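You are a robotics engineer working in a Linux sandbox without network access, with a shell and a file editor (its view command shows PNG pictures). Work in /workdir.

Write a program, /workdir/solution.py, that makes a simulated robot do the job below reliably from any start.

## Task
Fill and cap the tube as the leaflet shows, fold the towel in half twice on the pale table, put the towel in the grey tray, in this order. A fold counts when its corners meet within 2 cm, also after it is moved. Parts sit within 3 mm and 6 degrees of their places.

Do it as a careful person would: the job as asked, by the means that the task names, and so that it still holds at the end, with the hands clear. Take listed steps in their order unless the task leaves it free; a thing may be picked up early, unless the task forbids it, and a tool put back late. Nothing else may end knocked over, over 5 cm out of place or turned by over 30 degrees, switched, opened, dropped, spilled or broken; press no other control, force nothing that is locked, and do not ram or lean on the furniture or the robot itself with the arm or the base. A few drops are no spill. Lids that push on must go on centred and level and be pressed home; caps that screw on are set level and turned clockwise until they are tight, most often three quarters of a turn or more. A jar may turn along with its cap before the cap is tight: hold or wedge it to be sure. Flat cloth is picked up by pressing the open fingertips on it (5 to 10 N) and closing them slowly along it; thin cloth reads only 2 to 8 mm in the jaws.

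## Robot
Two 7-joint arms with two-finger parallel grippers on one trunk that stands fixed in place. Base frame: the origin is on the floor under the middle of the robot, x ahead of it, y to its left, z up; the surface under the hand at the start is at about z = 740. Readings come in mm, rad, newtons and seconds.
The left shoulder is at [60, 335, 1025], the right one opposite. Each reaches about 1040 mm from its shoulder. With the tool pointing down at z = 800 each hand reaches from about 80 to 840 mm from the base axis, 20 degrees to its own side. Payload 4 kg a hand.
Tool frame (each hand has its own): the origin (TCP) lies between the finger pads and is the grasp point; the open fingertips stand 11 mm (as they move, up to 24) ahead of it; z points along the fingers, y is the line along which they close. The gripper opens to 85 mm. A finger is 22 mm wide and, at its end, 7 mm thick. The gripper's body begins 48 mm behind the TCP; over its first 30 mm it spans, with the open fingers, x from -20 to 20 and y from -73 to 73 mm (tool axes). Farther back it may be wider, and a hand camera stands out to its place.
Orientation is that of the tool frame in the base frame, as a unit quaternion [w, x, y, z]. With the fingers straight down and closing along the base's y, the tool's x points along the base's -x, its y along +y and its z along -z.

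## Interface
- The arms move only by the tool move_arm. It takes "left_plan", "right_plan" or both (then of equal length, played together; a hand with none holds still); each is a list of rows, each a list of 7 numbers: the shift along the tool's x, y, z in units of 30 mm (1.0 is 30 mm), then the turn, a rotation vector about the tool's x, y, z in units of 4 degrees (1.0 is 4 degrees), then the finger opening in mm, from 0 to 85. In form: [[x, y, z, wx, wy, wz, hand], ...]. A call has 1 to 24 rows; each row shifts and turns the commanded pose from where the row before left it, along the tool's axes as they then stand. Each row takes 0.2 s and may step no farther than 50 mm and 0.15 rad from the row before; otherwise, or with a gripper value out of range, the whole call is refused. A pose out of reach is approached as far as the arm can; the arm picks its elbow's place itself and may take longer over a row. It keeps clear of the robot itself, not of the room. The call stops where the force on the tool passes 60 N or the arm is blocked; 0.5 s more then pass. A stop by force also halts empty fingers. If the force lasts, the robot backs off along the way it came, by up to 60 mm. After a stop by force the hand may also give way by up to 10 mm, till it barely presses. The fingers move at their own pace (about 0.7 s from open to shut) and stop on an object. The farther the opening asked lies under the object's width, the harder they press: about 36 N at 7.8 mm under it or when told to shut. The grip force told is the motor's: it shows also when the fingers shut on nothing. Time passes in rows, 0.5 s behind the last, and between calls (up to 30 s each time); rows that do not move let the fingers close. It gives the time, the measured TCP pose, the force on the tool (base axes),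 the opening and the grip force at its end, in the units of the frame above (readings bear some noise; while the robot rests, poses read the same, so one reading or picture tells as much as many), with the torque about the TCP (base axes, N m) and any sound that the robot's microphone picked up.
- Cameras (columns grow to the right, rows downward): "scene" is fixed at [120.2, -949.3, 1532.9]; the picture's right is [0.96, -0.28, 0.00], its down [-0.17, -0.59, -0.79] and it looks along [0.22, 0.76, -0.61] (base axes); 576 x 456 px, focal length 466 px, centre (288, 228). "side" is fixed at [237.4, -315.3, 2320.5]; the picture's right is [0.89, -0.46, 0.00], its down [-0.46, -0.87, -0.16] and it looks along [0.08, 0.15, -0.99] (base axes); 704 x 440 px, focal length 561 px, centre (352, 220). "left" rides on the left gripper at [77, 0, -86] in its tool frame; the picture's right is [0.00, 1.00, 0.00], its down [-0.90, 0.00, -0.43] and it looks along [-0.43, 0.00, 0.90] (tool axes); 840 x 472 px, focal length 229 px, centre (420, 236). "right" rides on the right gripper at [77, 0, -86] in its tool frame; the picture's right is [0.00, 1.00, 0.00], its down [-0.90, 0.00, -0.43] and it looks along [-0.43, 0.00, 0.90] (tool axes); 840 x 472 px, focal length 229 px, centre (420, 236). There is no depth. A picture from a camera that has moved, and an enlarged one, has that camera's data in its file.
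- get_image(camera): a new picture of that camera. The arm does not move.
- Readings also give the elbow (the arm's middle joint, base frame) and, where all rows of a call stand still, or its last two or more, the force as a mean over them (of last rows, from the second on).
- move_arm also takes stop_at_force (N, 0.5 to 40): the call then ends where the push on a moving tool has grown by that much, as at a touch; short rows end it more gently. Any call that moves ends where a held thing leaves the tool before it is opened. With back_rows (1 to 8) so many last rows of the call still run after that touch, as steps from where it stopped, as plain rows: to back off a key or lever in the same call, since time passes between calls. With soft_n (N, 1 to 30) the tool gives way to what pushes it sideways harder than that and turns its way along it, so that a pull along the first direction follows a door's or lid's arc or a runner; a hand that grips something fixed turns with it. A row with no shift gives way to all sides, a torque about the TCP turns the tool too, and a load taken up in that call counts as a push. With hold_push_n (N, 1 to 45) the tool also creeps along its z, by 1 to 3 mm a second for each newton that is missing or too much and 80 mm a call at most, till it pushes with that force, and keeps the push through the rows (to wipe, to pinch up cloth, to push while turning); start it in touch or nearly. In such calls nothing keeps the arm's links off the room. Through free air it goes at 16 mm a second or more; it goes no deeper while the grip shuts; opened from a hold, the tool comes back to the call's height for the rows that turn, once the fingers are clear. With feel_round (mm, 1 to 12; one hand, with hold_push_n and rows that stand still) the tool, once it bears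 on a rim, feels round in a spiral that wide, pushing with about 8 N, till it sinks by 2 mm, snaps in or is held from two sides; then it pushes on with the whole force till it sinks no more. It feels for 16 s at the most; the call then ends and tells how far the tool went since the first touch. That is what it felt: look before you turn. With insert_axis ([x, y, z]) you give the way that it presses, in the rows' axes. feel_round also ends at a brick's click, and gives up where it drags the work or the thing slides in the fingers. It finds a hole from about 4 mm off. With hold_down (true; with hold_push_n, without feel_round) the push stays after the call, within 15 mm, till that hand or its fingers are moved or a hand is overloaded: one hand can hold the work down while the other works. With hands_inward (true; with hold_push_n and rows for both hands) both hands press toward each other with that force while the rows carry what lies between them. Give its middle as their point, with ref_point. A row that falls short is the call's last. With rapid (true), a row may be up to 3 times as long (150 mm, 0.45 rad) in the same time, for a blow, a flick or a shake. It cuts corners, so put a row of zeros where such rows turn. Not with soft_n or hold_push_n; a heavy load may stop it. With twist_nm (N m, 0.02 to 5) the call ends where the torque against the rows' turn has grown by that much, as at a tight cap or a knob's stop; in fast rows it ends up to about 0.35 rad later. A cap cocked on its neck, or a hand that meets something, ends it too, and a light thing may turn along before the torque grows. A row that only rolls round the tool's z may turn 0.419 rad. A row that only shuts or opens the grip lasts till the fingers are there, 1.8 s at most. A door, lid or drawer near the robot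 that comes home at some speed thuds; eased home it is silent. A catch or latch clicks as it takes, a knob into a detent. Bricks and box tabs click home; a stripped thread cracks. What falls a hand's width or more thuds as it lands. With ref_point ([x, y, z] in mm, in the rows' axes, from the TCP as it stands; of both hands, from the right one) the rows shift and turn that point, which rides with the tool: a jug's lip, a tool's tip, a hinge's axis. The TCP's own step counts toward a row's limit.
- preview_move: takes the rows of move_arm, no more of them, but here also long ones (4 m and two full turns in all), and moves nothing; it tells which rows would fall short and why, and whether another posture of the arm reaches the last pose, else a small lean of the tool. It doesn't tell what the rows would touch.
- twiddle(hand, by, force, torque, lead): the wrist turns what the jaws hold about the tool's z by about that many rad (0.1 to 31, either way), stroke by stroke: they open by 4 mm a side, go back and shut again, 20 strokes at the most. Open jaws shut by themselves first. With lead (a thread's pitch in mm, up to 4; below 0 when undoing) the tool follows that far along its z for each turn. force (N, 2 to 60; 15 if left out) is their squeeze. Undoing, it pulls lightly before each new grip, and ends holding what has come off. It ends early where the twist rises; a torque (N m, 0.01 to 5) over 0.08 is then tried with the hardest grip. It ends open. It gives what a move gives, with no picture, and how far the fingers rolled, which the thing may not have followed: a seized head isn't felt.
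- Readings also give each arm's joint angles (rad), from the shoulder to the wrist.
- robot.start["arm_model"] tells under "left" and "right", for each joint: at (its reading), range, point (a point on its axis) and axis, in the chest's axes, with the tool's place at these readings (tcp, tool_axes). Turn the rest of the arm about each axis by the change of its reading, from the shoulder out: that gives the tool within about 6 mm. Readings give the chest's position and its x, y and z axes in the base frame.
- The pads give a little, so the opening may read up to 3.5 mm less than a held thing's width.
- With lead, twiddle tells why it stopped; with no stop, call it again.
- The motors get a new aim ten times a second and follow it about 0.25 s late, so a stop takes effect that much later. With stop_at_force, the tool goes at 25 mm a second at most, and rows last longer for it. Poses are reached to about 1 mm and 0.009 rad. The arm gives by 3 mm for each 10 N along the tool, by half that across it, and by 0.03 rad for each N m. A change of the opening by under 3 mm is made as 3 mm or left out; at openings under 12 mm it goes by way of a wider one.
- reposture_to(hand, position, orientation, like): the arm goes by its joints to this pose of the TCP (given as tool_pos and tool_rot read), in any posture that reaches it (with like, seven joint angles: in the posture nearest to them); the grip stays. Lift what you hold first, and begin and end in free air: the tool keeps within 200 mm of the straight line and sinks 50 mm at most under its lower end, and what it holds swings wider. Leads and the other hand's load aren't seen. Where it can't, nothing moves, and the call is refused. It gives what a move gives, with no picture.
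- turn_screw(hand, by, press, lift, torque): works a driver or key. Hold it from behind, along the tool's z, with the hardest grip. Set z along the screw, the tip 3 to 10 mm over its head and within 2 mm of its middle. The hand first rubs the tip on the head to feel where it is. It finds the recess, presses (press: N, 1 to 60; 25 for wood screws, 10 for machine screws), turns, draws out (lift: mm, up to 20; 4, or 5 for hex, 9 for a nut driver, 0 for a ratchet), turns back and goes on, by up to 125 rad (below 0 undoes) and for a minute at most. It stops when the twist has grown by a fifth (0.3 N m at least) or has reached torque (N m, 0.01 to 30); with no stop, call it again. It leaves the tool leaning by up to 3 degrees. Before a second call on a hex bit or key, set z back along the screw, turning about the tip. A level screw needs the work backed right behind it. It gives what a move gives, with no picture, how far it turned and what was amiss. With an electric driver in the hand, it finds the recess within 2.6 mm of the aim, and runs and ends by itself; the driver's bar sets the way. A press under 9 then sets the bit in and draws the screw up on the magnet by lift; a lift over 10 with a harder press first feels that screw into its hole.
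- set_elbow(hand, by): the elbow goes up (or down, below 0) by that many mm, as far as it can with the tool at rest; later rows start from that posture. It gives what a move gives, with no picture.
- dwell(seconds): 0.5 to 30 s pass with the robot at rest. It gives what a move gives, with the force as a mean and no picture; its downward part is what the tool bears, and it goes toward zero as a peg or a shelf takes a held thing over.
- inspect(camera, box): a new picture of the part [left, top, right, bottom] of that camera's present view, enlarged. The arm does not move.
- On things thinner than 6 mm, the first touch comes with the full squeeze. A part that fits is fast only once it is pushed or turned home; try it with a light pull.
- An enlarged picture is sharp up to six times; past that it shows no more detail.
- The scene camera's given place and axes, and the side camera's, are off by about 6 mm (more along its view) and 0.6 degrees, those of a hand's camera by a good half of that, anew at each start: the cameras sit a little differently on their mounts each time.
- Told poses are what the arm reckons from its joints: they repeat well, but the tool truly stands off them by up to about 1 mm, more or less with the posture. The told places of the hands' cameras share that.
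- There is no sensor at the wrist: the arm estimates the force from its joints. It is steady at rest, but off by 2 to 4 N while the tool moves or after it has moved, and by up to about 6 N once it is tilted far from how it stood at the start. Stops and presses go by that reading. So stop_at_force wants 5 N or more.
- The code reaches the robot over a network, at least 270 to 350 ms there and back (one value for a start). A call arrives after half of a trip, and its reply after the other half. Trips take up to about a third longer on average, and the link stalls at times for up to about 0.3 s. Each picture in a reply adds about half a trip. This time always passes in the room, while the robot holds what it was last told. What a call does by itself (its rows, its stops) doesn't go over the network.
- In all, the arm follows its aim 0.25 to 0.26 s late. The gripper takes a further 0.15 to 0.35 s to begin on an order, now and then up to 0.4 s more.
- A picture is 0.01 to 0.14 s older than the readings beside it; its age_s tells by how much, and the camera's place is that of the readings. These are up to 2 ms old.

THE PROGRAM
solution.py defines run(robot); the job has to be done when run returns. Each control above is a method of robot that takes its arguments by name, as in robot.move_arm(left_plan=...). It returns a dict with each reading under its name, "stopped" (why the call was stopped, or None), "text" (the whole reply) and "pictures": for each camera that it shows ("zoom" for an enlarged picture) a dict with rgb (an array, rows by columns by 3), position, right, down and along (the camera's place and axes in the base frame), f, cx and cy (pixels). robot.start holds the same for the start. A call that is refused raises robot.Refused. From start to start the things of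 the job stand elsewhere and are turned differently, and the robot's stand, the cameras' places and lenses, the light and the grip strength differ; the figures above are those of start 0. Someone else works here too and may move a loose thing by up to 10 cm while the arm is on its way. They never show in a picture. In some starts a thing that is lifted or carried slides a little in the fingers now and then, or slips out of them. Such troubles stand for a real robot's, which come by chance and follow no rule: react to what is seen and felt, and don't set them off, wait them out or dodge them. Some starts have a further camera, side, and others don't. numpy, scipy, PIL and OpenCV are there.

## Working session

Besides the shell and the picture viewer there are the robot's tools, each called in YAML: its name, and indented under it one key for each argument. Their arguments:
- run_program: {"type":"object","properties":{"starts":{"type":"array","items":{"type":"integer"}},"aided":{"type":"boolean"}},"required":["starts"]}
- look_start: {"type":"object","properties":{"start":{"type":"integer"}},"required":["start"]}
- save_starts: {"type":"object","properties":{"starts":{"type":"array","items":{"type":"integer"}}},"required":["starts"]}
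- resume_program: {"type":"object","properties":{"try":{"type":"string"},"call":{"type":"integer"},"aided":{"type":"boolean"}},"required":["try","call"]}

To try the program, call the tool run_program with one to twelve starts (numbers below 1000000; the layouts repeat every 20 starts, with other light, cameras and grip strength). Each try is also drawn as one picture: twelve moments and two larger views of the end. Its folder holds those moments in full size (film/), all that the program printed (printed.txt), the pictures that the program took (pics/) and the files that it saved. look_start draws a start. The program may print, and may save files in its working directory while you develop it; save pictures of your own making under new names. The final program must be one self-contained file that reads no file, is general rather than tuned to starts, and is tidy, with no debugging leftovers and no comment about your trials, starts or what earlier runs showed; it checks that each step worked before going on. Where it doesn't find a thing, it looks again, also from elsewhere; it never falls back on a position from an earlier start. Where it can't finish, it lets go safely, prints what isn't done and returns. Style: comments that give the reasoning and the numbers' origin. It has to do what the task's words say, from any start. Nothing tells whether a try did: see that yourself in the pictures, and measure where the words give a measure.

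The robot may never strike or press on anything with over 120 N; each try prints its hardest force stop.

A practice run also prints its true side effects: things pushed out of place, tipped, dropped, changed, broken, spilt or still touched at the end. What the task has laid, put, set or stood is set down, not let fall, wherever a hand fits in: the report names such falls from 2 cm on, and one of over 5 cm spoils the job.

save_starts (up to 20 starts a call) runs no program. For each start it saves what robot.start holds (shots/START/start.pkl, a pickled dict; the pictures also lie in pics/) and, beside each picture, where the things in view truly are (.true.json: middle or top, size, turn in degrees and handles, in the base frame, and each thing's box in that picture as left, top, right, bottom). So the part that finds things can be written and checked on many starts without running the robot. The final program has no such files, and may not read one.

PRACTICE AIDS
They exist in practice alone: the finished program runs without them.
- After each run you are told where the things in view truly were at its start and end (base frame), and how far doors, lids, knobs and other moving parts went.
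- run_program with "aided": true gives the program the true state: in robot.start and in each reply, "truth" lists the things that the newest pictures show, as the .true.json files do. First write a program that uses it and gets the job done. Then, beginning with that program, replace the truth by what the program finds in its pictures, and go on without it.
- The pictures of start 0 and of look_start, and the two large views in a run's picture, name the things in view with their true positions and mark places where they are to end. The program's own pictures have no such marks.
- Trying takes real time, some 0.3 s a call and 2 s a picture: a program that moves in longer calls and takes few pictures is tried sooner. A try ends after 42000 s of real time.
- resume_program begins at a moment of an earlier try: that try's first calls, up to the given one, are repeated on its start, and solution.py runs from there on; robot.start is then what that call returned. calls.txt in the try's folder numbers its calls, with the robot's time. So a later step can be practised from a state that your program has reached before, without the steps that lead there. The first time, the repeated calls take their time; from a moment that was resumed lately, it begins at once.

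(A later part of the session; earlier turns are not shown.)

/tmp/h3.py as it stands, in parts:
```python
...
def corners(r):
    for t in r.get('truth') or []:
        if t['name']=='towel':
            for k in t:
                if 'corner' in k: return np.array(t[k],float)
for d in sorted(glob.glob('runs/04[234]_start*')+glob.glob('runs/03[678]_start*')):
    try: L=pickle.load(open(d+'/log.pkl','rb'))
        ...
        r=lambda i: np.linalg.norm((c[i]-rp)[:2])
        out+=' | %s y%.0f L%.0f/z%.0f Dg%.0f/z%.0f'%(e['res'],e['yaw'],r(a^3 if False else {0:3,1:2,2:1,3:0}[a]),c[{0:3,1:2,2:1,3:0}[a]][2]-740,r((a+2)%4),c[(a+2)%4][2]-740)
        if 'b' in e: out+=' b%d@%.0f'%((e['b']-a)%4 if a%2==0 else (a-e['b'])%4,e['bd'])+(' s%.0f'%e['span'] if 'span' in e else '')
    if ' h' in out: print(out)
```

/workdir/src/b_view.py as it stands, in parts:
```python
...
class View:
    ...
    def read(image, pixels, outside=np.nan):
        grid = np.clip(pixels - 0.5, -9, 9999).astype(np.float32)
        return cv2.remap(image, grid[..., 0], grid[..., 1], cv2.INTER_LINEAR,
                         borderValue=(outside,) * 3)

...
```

```bash
cd /workdir && python - <<'E'
s=open('/tmp/h3.py').read()
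s=s.replace("if 'corner' in k:","if k=='own_corners':")
s=s.replace("""out+=' b%d@%.0f'%((e['b']-a)%4 if a%2==0 else (a-e['b'])%4,e['bd'])""","""out+=' %s@%.0f'%('long' if e['b']==3-a else 'diag' if e['b']==(a+2)%4 else 'other',e['bd'])""")
s=s.replace("glob.glob('runs/04[234]_start*')+glob.glob('runs/03[678]_start*')","glob.glob('runs/04[234]_start*')+glob.glob('runs/038_start*')")
s=s.replace("' | %s y%.0f L%.0f/z%.0f Dg%.0f/z%.0f'%(e['res'],e['yaw'],","' | %s L%.0f/%.0f D%.0f/%.0f'%(e['res'],")
open('/tmp/h3.py','w').write(s)
E
python /tmp/h3.py > /tmp/h3.txt; grep -v "^  O[0-9]*$" /tmp/h3.txt | grep -v "w[6-9]\.[0-9]: | N [^|]*$\|w1[0-9]\.[0-9]: | N [^|]*$" | cut -c1-260 | tr '\n' '#' | sed 's/#\(0[34]\)/\n\1/g; s/#  /\n  /g' | head -170
```

```text
038_start63
  O44 h10 w2.8: | N L102/3 D288/9 | D L124/3 D247/9 diag@20 s449 | N L162/3 D309/7
  O173 h21 w3.6: | F L216/3 D199/3 diag@52 | X L229/8 D221/3 diag@59 s419 | S L221/3 D215/3 long@21 s386
038_start64
  O48 h32 w3.2: | S L203/3 D229/4 long@17 s414
  O384 h87 w4.3: | X L189/8 D181/3 long@114 s390 | D L138/3 D182/5 diag@20 s448 | D L179/5 D267/8 diag@13 s448 | N L79/4 D232/10 | N L152/7 D272/11 | F L116/3 D173/3 diag@24 | N L139/20 D260/11
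038_start66
  O48 h25 w3.2: | N L185/3 D244/8 | S L239/8 D185/6 long@18 s412
  O462 h31 w3.8: | N L253/13 D264/3 | N L238/14 D274/3 | D L110/3 D256/6 diag@20 s451 | S L254/14 D233/3 diag@5 s413
  O636 h30 w4.8: | N L165/3 D266/3 | N L221/16 D232/3
038_start69
  O49 h22 w4.4: | S L166/5 D232/5 long@24 s414
  O365 h92 w3.9: | N L147/3 D156/3
  O429 h69 w3.9: | X L207/10 D208/3 long@100 s383 | N L188/14 D236/3 | X L211/3 D184/3 diag@81 s396 | S L172/13 D299/3 long@21 s368
038_start71
  O52 h30 w2.7: | D L122/3 D268/7 diag@21 s450 | N L252/3 D253/6 | N L194/3 D297/6 | D L251/3 D187/6 long@103 s447 | N L155/3 D253/3 | D L257/29 D288/5 long@103 s448
  O357 h53 w3.9: | D L198/10 D215/4 diag@19 s448 | D L198/16 D256/7 diag@20 s451 | D L207/39 D274/5 diag@20 s449 | D L168/3 D276/5 long@90 s447 | X L221/36 D185/3 diag@44 s405
  O694 h8 w6.2: | X L198/3 D195/9 diag@115 s406
038_start73
  O50 h20 w2.9: | D L141/3 D261/7 diag@19 s450 | N L160/3 D191/8 | N L126/3 D285/8
  O180 h30 w4.0: | D L159/3 D212/3 diag@58 s449 | X L209/9 D223/3 diag@60 s426 | S L249/3 D240/3 long@23 s393
  O398 h47 w4.3: | X L236/25 D183/3 diag@79 s404 | N L225/7 D225/3 | X L164/3 D203/11 long@22 s335 | S L192/4 D225/4 long@18 s383
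038_start74
  O69 h28 w6.3: | S L201/3 D203/3 long@21 s375
  O381 h179 w4.8: | N L96/31 D144/3
  O543 h204 w2.4: | N L78/10 D43/3
  O659 h51 w3.9: | S L224/3 D155/3 long@18 s384
038_start76
  O47 h17 w4.0: | D L245/9 D262/5 long@114 s449 | F L185/9 D261/6 long@25 | S L244/9 D245/6 long@21 s416
  O483 h49 w4.8: | N L209/21 D176/4 | S L239/3 D128/2 long@20 s359
038_start79
  O46 h20 w4.4: | N L134/3 D234/12 | D L171/3 D181/6 diag@73 s449 | F L137/3 D292/10 diag@101 | F L253/3 D134/4 diag@72 | S L262/3 D166/3 long@20 s415
038_start80
  O45 h15 w2.8: | X L229/3 D189/3 diag@16 s373 | D L165/4 D208/3 diag@60 s450 | S L202/3 D197/9 long@13 s364
  O262 h52 w4.4: | F L223/3 D201/3 diag@6 | S L242/5 D215/4 long@21 s395
038_start82
  O52 h11 w2.3: | F L213/29 D223/5 diag@103 | D L203/18 D215/26 diag@86 s448 | N L244/10 D220/3 | S L218/3 D266/4 long@22 s377
  O648 h153 w3.2: | N L104/5 D135/5
  O712 h51 w6.7: | N L116/3 D273/4 | N L118/3 D273/5
038_start88
  O51 h11 w2.5: | S L199/3 D176/4 long@22 s374
  O370 h112 w5.3: | F L120/3 D206/5 diag@55 | X L141/4 D138/3 diag@58 s384 | N L175/4 D191/6 | N L163/7 D119/3
  O538 h65 w4.0: | N L174/15 D150/3 | F L214/19 D163/3 other@106 | X L201/3 D248/8 long@19 s399 | F L173/6 D207/4 diag@49
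042_start61
  O82 h21 w3.5: | S L218/3 D246/6 long@23 s383
  O168 h42 w2.7: | D L259/14 D230/3 diag@105 s450 | D L211/3 D244/4 diag@92 s449 | N L170/3 D262/3
  O516 h67 w5.1: | N L157/29 D155/3
042_start63
  O45 h12 w2.8: | N L126/3 D237/8 | N L143/3 D220/8 | N L114/3 D293/8
  O140 h26 w4.0: | F L153/3 D170/3 diag@88 | S L236/3 D214/3 long@20 s390
  O261 h53 w4.4: | S L248/3 D204/4 long@15 s389
042_start65
  O46 h16 w2.9: | D L128/3 D256/5 diag@22 s450 | S L219/7 D201/3 long@21 s415
  O186 h52 w4.5: | N L169/8 D244/5 | N L171/9 D227/6 | N L158/3 D218/3
  O464 h60 w6.4: | X L226/8 D155/3 long@29 s406 | D L194/3 D158/3 long@21 s349
042_start67
  O49 h20 w4.0: | N L153/3 D264/6 | N L131/3 D287/5 | S L225/3 D235/4 long@20 s384
  O169 h72 w4.8: | N L129/20 D143/7
  O332 h73 w4.4: | N L187/41 D160/3 | F L180/34 D146/3 diag@76 | N L121/3 D229/8 | N L129/2 D285/11
  O465 h27 w4.8: | S L202/3 D184/4 long@17 s396
042_start70
  O54 h22 w2.9: | N L181/5 D233/5 | N L182/6 D192/5 | N L126/6 D269/9
  O140 h68 w6.7: | X L198/4 D138/3 long@22 s368 | N L194/4 D182/3 | N L219/9 D164/3
  O267 h35 w4.8: | D L55/3 D208/3 diag@22 s449 | N L47/13 D274/3 | X L166/9 D222/3 long@95 s360 | N L79/10 D250/3
  O556 h22 w4.5: | F L209/3 D215/3 long@22
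042_start71
  O55 h29 w2.7: | D L124/3 D262/7 diag@21 s451 | N L143/3 D234/10 | N L122/3 D294/10
  O178 h15 w3.9: | X L244/3 D224/3 diag@8 s388 | X L277/24 D237/3 diag@92 s338 | S L203/3 D284/6 long@20 s405
042_start72
  O52 h16 w2.7: | S L221/3 D193/3 long@20 s372
  O140 h29 w4.4: | D L245/4 D240/4 diag@108 s450 | N L251/3 D261/6 | S L222/3 D252/7 long@21 s401
042_start73
  O51 h21 w2.9: | N L99/3 D282/6 | F L148/3 D219/6 long@11 | F L103/3 D289/6 diag@91 | S L203/3 D169/4 long@9 s401
  O234 h49 w3.6: | D L188/3 D179/3 diag@87 s447 | N L157/3 D237/5 | F L206/3 D127/3 diag@95 | N L181/3 D299/17
042_start75
  O49 h16 w2.0: | S L206/3 D229/5 long@20 s389
  O132 h45 w4.3: | F L179/14 D194/5 long@102 | F L200/8 D222/6 long@107 | N L161/3 D159/3
  O454 h71 w7.6: | N L205/17 D140/8 | X L157/3 D198/7 diag@20 s423 | F L224/10 D160/3 diag@39
042_start77
  O64 h25 w4.1: | D L215/4 D237/5 diag@48 s448 | X L205/3 D232/7 long@22 s352 | S L212/9 D238/8 long@19 s395
  O277 h64 w3.3: | N L149/3 D308/3 | N L144/4 D323/3
042_start78
  O46 h25 w4.0: | F L225/11 D229/7 diag@95 | D L203/11 D236/7 diag@97 s449 | S L199/6 D205/8 long@15 s384
  O227 h56 w1.6: | N L274/3 D250/3
  O500 h57 w11.2: | D L206/3 D137/3 long@18 s436 | F L250/3 D161/3 long@20
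042_start80
  O46 h16 w2.8: | F L226/9 D196/3 diag@85 | S L211/3 D211/3 long@24 s374
  O188 h67 w4.0: | X L199/9 D194/4 other@112 s408 | X L175/3 D171/3 diag@55 s431 | N L124/4 D270/3
043_start100
  O247 h19 w2.8: | D L171/5 D241/9 diag@90 s448 | S L215/6 D219/5 long@15 s419
  O396 h48 w3.6: | D L250/19 D154/3 diag@58 s448 | N L185/3 D163/4 | N L218/25 D204/10 | N L155/3 D258/3
  O702 h67 w3.6: | N L68/5 D210/3 | N L46/6 D233/3 | X L175/3 D205/9 diag@107 s421 | N L108/6 D242/3 | D L79/8 D223/18 diag@24 s451
  O914 h81 w4.4: | N L75/4 D110/6
043_start102
  O237 h15 w2.9: | N L233/4 D151/6 | S L229/3 D181/4 long@22 s377
  O636 h52 w3.2: | S L212/9 D237/3 long@19 s425
  O714 h40 w4.8: | D L168/13 D200/3 long@117 s439 | N L141/3 D205/3 | D L177/3 D210/3 diag@91 s448
043_start104
  O217 h13 w2.9: | F L166/3 D280/9 long@24 | S L236/3 D183/3 long@20 s414
  O344 h37 w4.3: | N L181/3 D210/10 | N L208/3 D227/6 | N L175/3 D226/3 | D L229/10 D224/5 long@41 s437 | N L169/3 D191/3
  O692 h70 w4.0: | F L124/3 D172/3 diag@23 | F L238/3 D230/4 diag@36 | F L144/3 D178/3 diag@33 | N L170/3 D199/4
043_start106
  O246 h24 w3.2: | N L157/3 D217/3 | S L233/3 D187/3 long@18 s419
  O352 h186 w4.0: | N L27/29 D150/3
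  O611 h193 w3.2: | N L60/35 D160/3
  O682 h88 w4.0: | N L236/3 D195/3 | N L276/4 D142/3 | N L263/4 D188/3 | N L245/3 D166/3 | N L214/3 D280/8 | N L209/3 D198/4 | N L266/4 D205/7
  O903 h38 w4.4: | F L224/7 D233/4 long@22
043_start108
  O330 h9 w2.8: | S L200/3 D203/7 long@23 s376
  O449 h25 w4.8: | F L252/4 D168/4 diag@75 | S L241/3 D172/3 long@24 s381
043_start109
  O234 h29 w3.9: | N L149/3 D230/5 | N L221/3 D184/3 | N L97/3 D305/11
  O330 h25 w4.3: | S L213/5 D225/3 long@22 s399
  O414 h70 w3.1: | S L224/3 D155/3 long@23 s383
  O592 h49 w3.9: | S L241/4 D246/3 long@23 s389
043_start114
  O276 h31 w7.1: | S L164/3 D188/3 long@24 s354
  O359 h47 w4.3: | X L209/7 D211/5 long@87 s402 | X L209/3 D174/3 long@60 s359 | S L216/3 D215/6 long@28 s357
  O808 h65 w2.5: | S L234/3 D227/3 long@12 s386
043_start115
  O241 h11 w4.8: | N L120/3 D272/8 | N L177/3 D179/7 | N L139/3 D300/8
  O332 h19 w3.9: | S L241/3 D250/3 long@23 s405
  O410 h102 w3.1: | N L85/12 D165/3 | X L149/3 D152/3 diag@83 s381 | N L135/9 D233/3
  O782 h28 w4.5: | S L210/3 D164/3 long@18 s378
043_start116
  O240 h14 w4.4: | D L254/9 D276/11 long@115 s449 | F L215/3 D237/3 long@18 | D L282/3 D275/7 long@61 s449 | N L162/3 D309/5 | N L218/14 D304/5 | D L183/3 D262/6 diag@18 s451
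  O562 h24 w4.8: | S L214/3 D214/3 long@15 s392
043_start117
  O241 h19 w3.6: | N L157/3 D280/12 | N L135/3 D298/8 | D L262/27 D226/6 diag@106 s450 | S L197/3 D305/8 long@23 s392
  O415 h48 w4.0: | F L211/8 D241/6 diag@93 | S L222/5 D212/5 long@28 s394
043_start118
  O232 h29 w2.8: | N L191/5 D240/7 | S L245/5 D196/7 long@20 s415
  O350 h51 w4.0: | D L229/9 D217/3 long@115 s446 | S L226/3 D180/3 long@20 s392
  O669 h51 w4.0: | N L42/251 D61/3
  O821 h176 w4.0: | N L49/3 D79/4
  O882 h108 w3.2: | N L74/3 D165/3 | D L113/3 D210/6 diag@72 s377
043_start119
  O220 h14 w4.0: | S L213/3 D233/3 long@15 s386
  O298 h47 w3.6: | X L227/9 D242/4 long@94 s422 | N L213/3 D190/8 | S L240/3 D206/3 long@21 s381
  O639 h60 w4.4: | S L201/3 D225/3 long@24 s359
044_start121
  O72 h22 w4.1: | D L236/20 D236/8 diag@64 s446 | D L260/3 D264/6 diag@110 s449 | S L231/3 D212/3 diag@9 s388
044_start122
  O47 h14 w2.8: | S L203/3 D168/3 long@26 s373
044_start123
  O47 h10 w2.5: | D L113/3 D256/7 diag@21 s448 | N L182/5 D224/9 | N L101/3 D302/8
  O181 h15 w3.2: | N L153/3 D184/5 | S L194/3 D191/4 long@9 s393
044_start125
  O47 h17 w2.8: | S L213/10 D226/7 long@23 s410
044_start127
  O49 h23 w4.0: | D L218/3 D224/11 diag@36 s448 | S L195/3 D219/6 long@21 s374
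  O197 h46 w4.0: | D L206/8 D216/8 diag@46 s446 | F L233/9 D265/12 long@98
044_start129
  O49 h28 w3.6: | S L134/3 D267/10 long@20 s373
  O144 h25 w4.0: | N L267/3 D243/3 | X L239/3 D254/3 long@54 s411 | N L217/3 D263/3
  O294 h55 w7.2: | N L213/9 D128/3 | X L192/5 D163/3 long@21 s401 | X L243/16 D174/3 long@104 s386
044_start130
  O49 h19 w4.1: | S L252/3 D176/3 long@14 s383
  O142 h50 w4.1: | D L233/5 D250/5 diag@107 s449 | N L275/3 D257/5
044_start131
  O48 h31 w4.3: | S L237/5 D214/8 long@23 s413
044_start132
  O52 h23 w2.9: | N L235/12 D233/6 | D L243/7 D232/3 diag@120 s449 | N L241/49 D208/3
  O240 h88 w3.9: | N L96/3 D75/3 | D L28/3 D145/3 diag@15 s450 | D L82/4 D215/6 diag@16 s449 | N L80/3 D276/10
044_start134
  O74 h28 w7.3: | S L186/3 D153/5 long@23 s349
044_start137
  O50 h25 w2.9: | S L131/3 D267/15 long@6 s378
  O140 h58 w2.4: | N L172/3 D230/3 | N L137/3 D282/4 | N L194/3 D159/3
  O377 h86 w7.2: | N L152/3 D109/5 | N L121/4 D158/3 | F L146/3 D217/3 diag@124
```

```bash
cd /workdir; ls; ls src dev; wc -l src/*
```

```text
__pycache__
dev
pics
runs
shots
solution.py
src
start0
view
dev:
armgap.py
armpath.py
base.py
base0.py
bites.py
build.sh
calls.py
cc.py
cloth0.py
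crop.py
d_arms_v043.py
e2.py
e3.py
e4.py
e_tube_v036.py
ev45.py
ev45b.py
fake.py
final.py
fold2tab.py
g_towel_017.py
g_towel_v031.py
g_towel_v032.py
g_towel_v036.py
g_towel_v037.py
g_towel_v038.py
g_towel_v042.py
g_towel_v043.py
g_towel_v044.py
joints.py
jr.py
kin.py
lanes.py
layers.py
lg.sh
mkres.py
mont.py
pinchseq.py
pv.py
q1.py
q10.py
q11.py
q12.py
q13.py
q14.py
q15.py
q2.py
q3.py
q4.py
q5.py
q6.py
q7.py
q8.py
q9.py
res.py
showlog.py
solution_v045.py
t0.py
t1.py
tails17.py
tailstats.py
tl45.py
tr45.py
tv.py
undef.py
vis.py
x14.py
x15.py
x18.py
x19.py
x20.py
x21.py
x22.py
x32.py
x33.py
x34.py
x36.py
x37.py
x38.py
x41.py
x43.py
x44.py
xbase.py
z45.py

src:
a_geom.py
b_view.py
c_parts.py
d_arms.py
e_tube.py
f_cloth.py
g_towel.py
h_run.py
zdev.py
   105 src/a_geom.py
   165 src/b_view.py
   226 src/c_parts.py
   153 src/d_arms.py
   526 src/e_tube.py
   169 src/f_cloth.py
   639 src/g_towel.py
    22 src/h_run.py
    70 src/zdev.py
  2075 total
```

```bash
cd /workdir; cat src/d_arms.py src/h_run.py
```

```text
# ---------------------------------------------------------------- arms

SHOULDER = {"left": np.array([60.0, 335, 1025]), "right": np.array([60.0, -335, 1025])}
WRIST, UPPER_ARM, FOREARM = 309.0, 421.0, 314.0  # from the arm model

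# The hand in its own axes, as boxes: half-open fingers, linkage, body and wrist, the camera and
# the block opposite to it.
HAND_BOXES = np.array([[(-11, -36, -20), (11, 36, 20)], [(-20, -73, -85), (20, 73, -20)],
                       [(-42, -42, -200), (42, 42, -85)], [(-45, -45, -340), (45, 45, -200)],
                       [(60, -22, -125), (112, 22, -82)], [(-56, -18, -115), (-28, 18, -82)]])
HAND_SHAPE = np.vstack([np.stack(np.meshgrid(*np.linspace(*box, 5).T), -1).reshape(-1, 3) for box in HAND_BOXES])


def gap_between(a, b):
    """Between the hands at two poses."""
    def from_boxes(points):
        outside = np.maximum(HAND_BOXES[:, :1] - points, points - HAND_BOXES[:, 1:])
        return np.linalg.norm(np.maximum(outside, 0), axis=-1).min()

    return min(from_boxes(a.to_tool(b.to_base(HAND_SHAPE))), from_boxes(b.to_tool(a.to_base(HAND_SHAPE))))


def arm_at(hand, pose):
    """With the elbow at its highest: the wrist from the shoulder, and the upper arm's slope in rad."""
    wrist = pose.p - WRIST * pose.axes[:, 2] - SHOULDER[hand]
    span = length(wrist)
    lift = np.arccos(np.clip((UPPER_ARM ** 2 + span ** 2 - FOREARM ** 2) / (2 * UPPER_ARM * span), -1, 1))
    return wrist, np.arcsin(wrist[2] / span) + lift


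def strain(hand, pose):
    """0 for a pose that the arm takes with ease. It grows as the elbow nears its fold stop (at
    241 mm from shoulder to wrist) or its full stretch, as the wrist nears its stop (at 120
    degrees), and as the upper arm nears the vertical, where the shoulder's joints wind up."""
    wrist, slope = arm_at(hand, pose)
    elbow = UPPER_ARM * at(np.cos(slope) * unit(wrist[:2]), np.sin(slope))
    span, bend = length(wrist), angle_between(wrist - elbow, pose.axes[:, 2])
    return (max(0, 275 - span) + max(0, span - 690) + max(0, np.degrees(slope) - 85) + 3 * max(0, bend - 108)) / 10


class Arms:
    """The robot, moved by poses instead of rows."""

    def __init__(self, robot):
        self.robot, self.now = robot, robot.start
        self.yaw = {hand: 0.0 for hand in HANDS}
        self.opening = {hand: 85.0 for hand in HANDS}
        self.mount = {hand: np.zeros(6) for hand in HANDS}
        self.strength = 20.0  # the hardest grip so far; the grippers' full force may be as low as this

    def pose(self, hand):
        w, x, y, z = self.now[hand + "_tool_rot"]
        pose = Pose.of(self.now[hand + "_tool_pos"], Rotation.from_quat([x, y, z, w]).as_matrix(), self.yaw[hand])
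        self.yaw[hand] = pose.yaw
        return pose

    def width(self, hand):
        return self.now[hand + "_grip_width"]

    def look(self, camera):
        return View(self.robot.get_image(camera=camera)["pictures"][camera], self.mount.get(camera, np.zeros(6)))

    def enlarge(self, hand, view, points, margin):
        """A closer look at the part of a hand's present view that holds these points."""
        around = np.array(points)[:, None] + margin * np.vstack([view.axes.T[:2], -view.axes.T[:2]])
        pixels = view.pixels(around.reshape(-1, 3))
        size = np.array(view.rgb.shape[1::-1])
        box = [*np.clip(pixels.min(axis=0), 0, size - 40), *np.clip(pixels.max(axis=0), 40, size)]
        return View(self.robot.inspect(camera=hand, box=[int(v) for v in box])["pictures"]["zoom"], self.mount[hand])

    def play(self, rows, **options):
        """Runs rows for one or both hands; True if none was stopped."""
        count = len(next(iter(rows.values())))
        for first in range(0, count, 24):
            plans = {hand + "_plan": plan[first:first + 24] for hand, plan in rows.items()}
            self.now = self.robot.move_arm(**plans, **options)
            for hand in rows:
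                self.pose(hand)
                self.strength = max(self.strength, self.now[hand + "_gripper_force"])
            if self.now["stopped"] or "out of reach" in self.now["text"]:
                return False
        return True

    def move(self, ways, step=45.0, **options):
        """Takes each hand in ways through its pose or list of poses, in step with the other,
        at `step` mm a row at most. True if they got there. Nothing moves if they would meet."""
        ways = {hand: way if isinstance(way, list) else [way] for hand, way in ways.items()}
        last = {hand: self.pose(hand) for hand in HANDS}
        least_gap = min(12, gap_between(*last.values()) - 2)
        rows = {hand: [] for hand in ways}
        for leg in range(max(map(len, ways.values()))):
            legs = {hand: (last[hand], way[min(leg, len(way) - 1)]) for hand, way in ways.items()}
            # A row may turn by 8.6 degrees.
            count = int(max(max(length(b.p - a.p) / step, np.hypot(b.yaw - a.yaw, length(b.lean - a.lean)) / 7.5)
                            for a, b in legs.values())) + 1
            for i in range(1, count + 1):
                for hand, (start, end) in legs.items():
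                    a, b = last[hand], start.mix(end, i / count)
                    twist = Rotation.from_matrix(a.axes.T @ b.axes).as_rotvec(degrees=True)
                    rows[hand].append([float(v) for v in (*a.to_tool(b.p) / 30, *twist / 4, self.opening[hand])])
                    last[hand] = b
                if gap_between(*last.values()) < least_gap:
                    note('GAP', last['left'].p, last['left'].yaw, last['right'].p, last['right'].yaw)
                    return False
        done = self.play(rows, **options)
        if done:
            self.yaw.update({hand: last[hand].yaw for hand in ways})
        return done

    def go(self, hand, way, step=45.0):
        """A move through free air, which has to succeed."""
        if not self.move({hand: way}, step):
            if "left the tool" in (self.now["stopped"] or ""):
                raise Dropped("a part left the hand")
            raise Failed(f"the {hand} hand was stopped on its way")

    def elbow_aside(self, hand):
        """From the upright plane through shoulder and wrist, in which it is out of everything's way.
        A quarter turn of the hand swings it by about 45 mm, and it does not come back by itself."""
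        return abs((self.now[hand + "_elbow"] - SHOULDER[hand]) @ unit(np.cross(arm_at(hand, self.pose(hand))[0], UP)))

    def raise_elbow(self, hand):
        """Keeps the elbow off the wall, with the tool at rest. That leaves it up to 50 mm aside."""
        if abs(self.now[hand + "_joint angles"][0]) > 1.8:  # the shoulder has flipped over, and nears its stop
            self.plumb_arm(hand)
        if self.elbow_aside(hand) > 70:
            self.now = self.robot.set_elbow(hand=hand, by=200)

    def plumb_arm(self, hand):
        """Takes the elbow right into that plane. The tool, which has to point down, sways meanwhile."""
        pose, side = self.pose(hand), -1 if hand == "left" else 1
        wrist, slope = arm_at(hand, pose)
        bearing, elbow = np.radians(heading(wrist)), self.now[hand + "_joint angles"][3]
        roll = min(np.pi + side * (np.radians(pose.yaw) - bearing), 3)
        like = [side * bearing, np.pi / 2 - slope, 0, elbow, 0, np.pi / 2 + slope - elbow, roll]
        with suppress(self.robot.Refused):
            self.now = self.robot.reposture_to(hand=hand, position=list(self.now[hand + "_tool_pos"]),
                                               orientation=list(self.now[hand + "_tool_rot"]), like=[float(a) for a in like])
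        note('PLUMB', hand, np.round(like, 2).tolist(), self.now[hand + "_joint angles"], self.elbow_aside(hand))

    def settle(self, hand, pose):
        """Goes to a pose, then takes out the millimetre or two that a long move leaves."""
        for _ in range(3):
            self.go(hand, pose, 30)
            if length(self.pose(hand).p - pose.p) < 0.6:
                break

    def fingers(self, hands, openings, **options):
        for hand in hands:
            self.opening[hand] = openings[-1]
        return self.play({hand: [[0.0] * 6 + [float(o)] for o in openings] for hand in hands}, **options)



# ---------------------------------------------------------------- the job

def run(robot):
    arms = Arms(robot)
    tube = TubeJob(arms)
    try:
        tube.run()
    except (Failed, Dropped, ValueError, robot.Refused) as trouble:
        print(f"Not done: filling and capping the tube ({trouble}). The towel comes after that and was left as it lay.")
        return
    towel = TowelJob(arms, tube.board, tube.tube)
    try:
        towel.run()
    except (Failed, ValueError, robot.Refused) as trouble:
        towel.put_back(HANDS)
        print(f"The tube is filled and capped. Not done: folding the towel and laying it in the tray ({trouble}).")
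        return
    print(f"The tube is filled and capped. The towel lies folded in the tray, its corners within {towel.gap:.0f} mm.")
    if towel.gap > MEET:
        print("Not done: the corners do not meet within 20 mm, and there was no time to fold again.")
```

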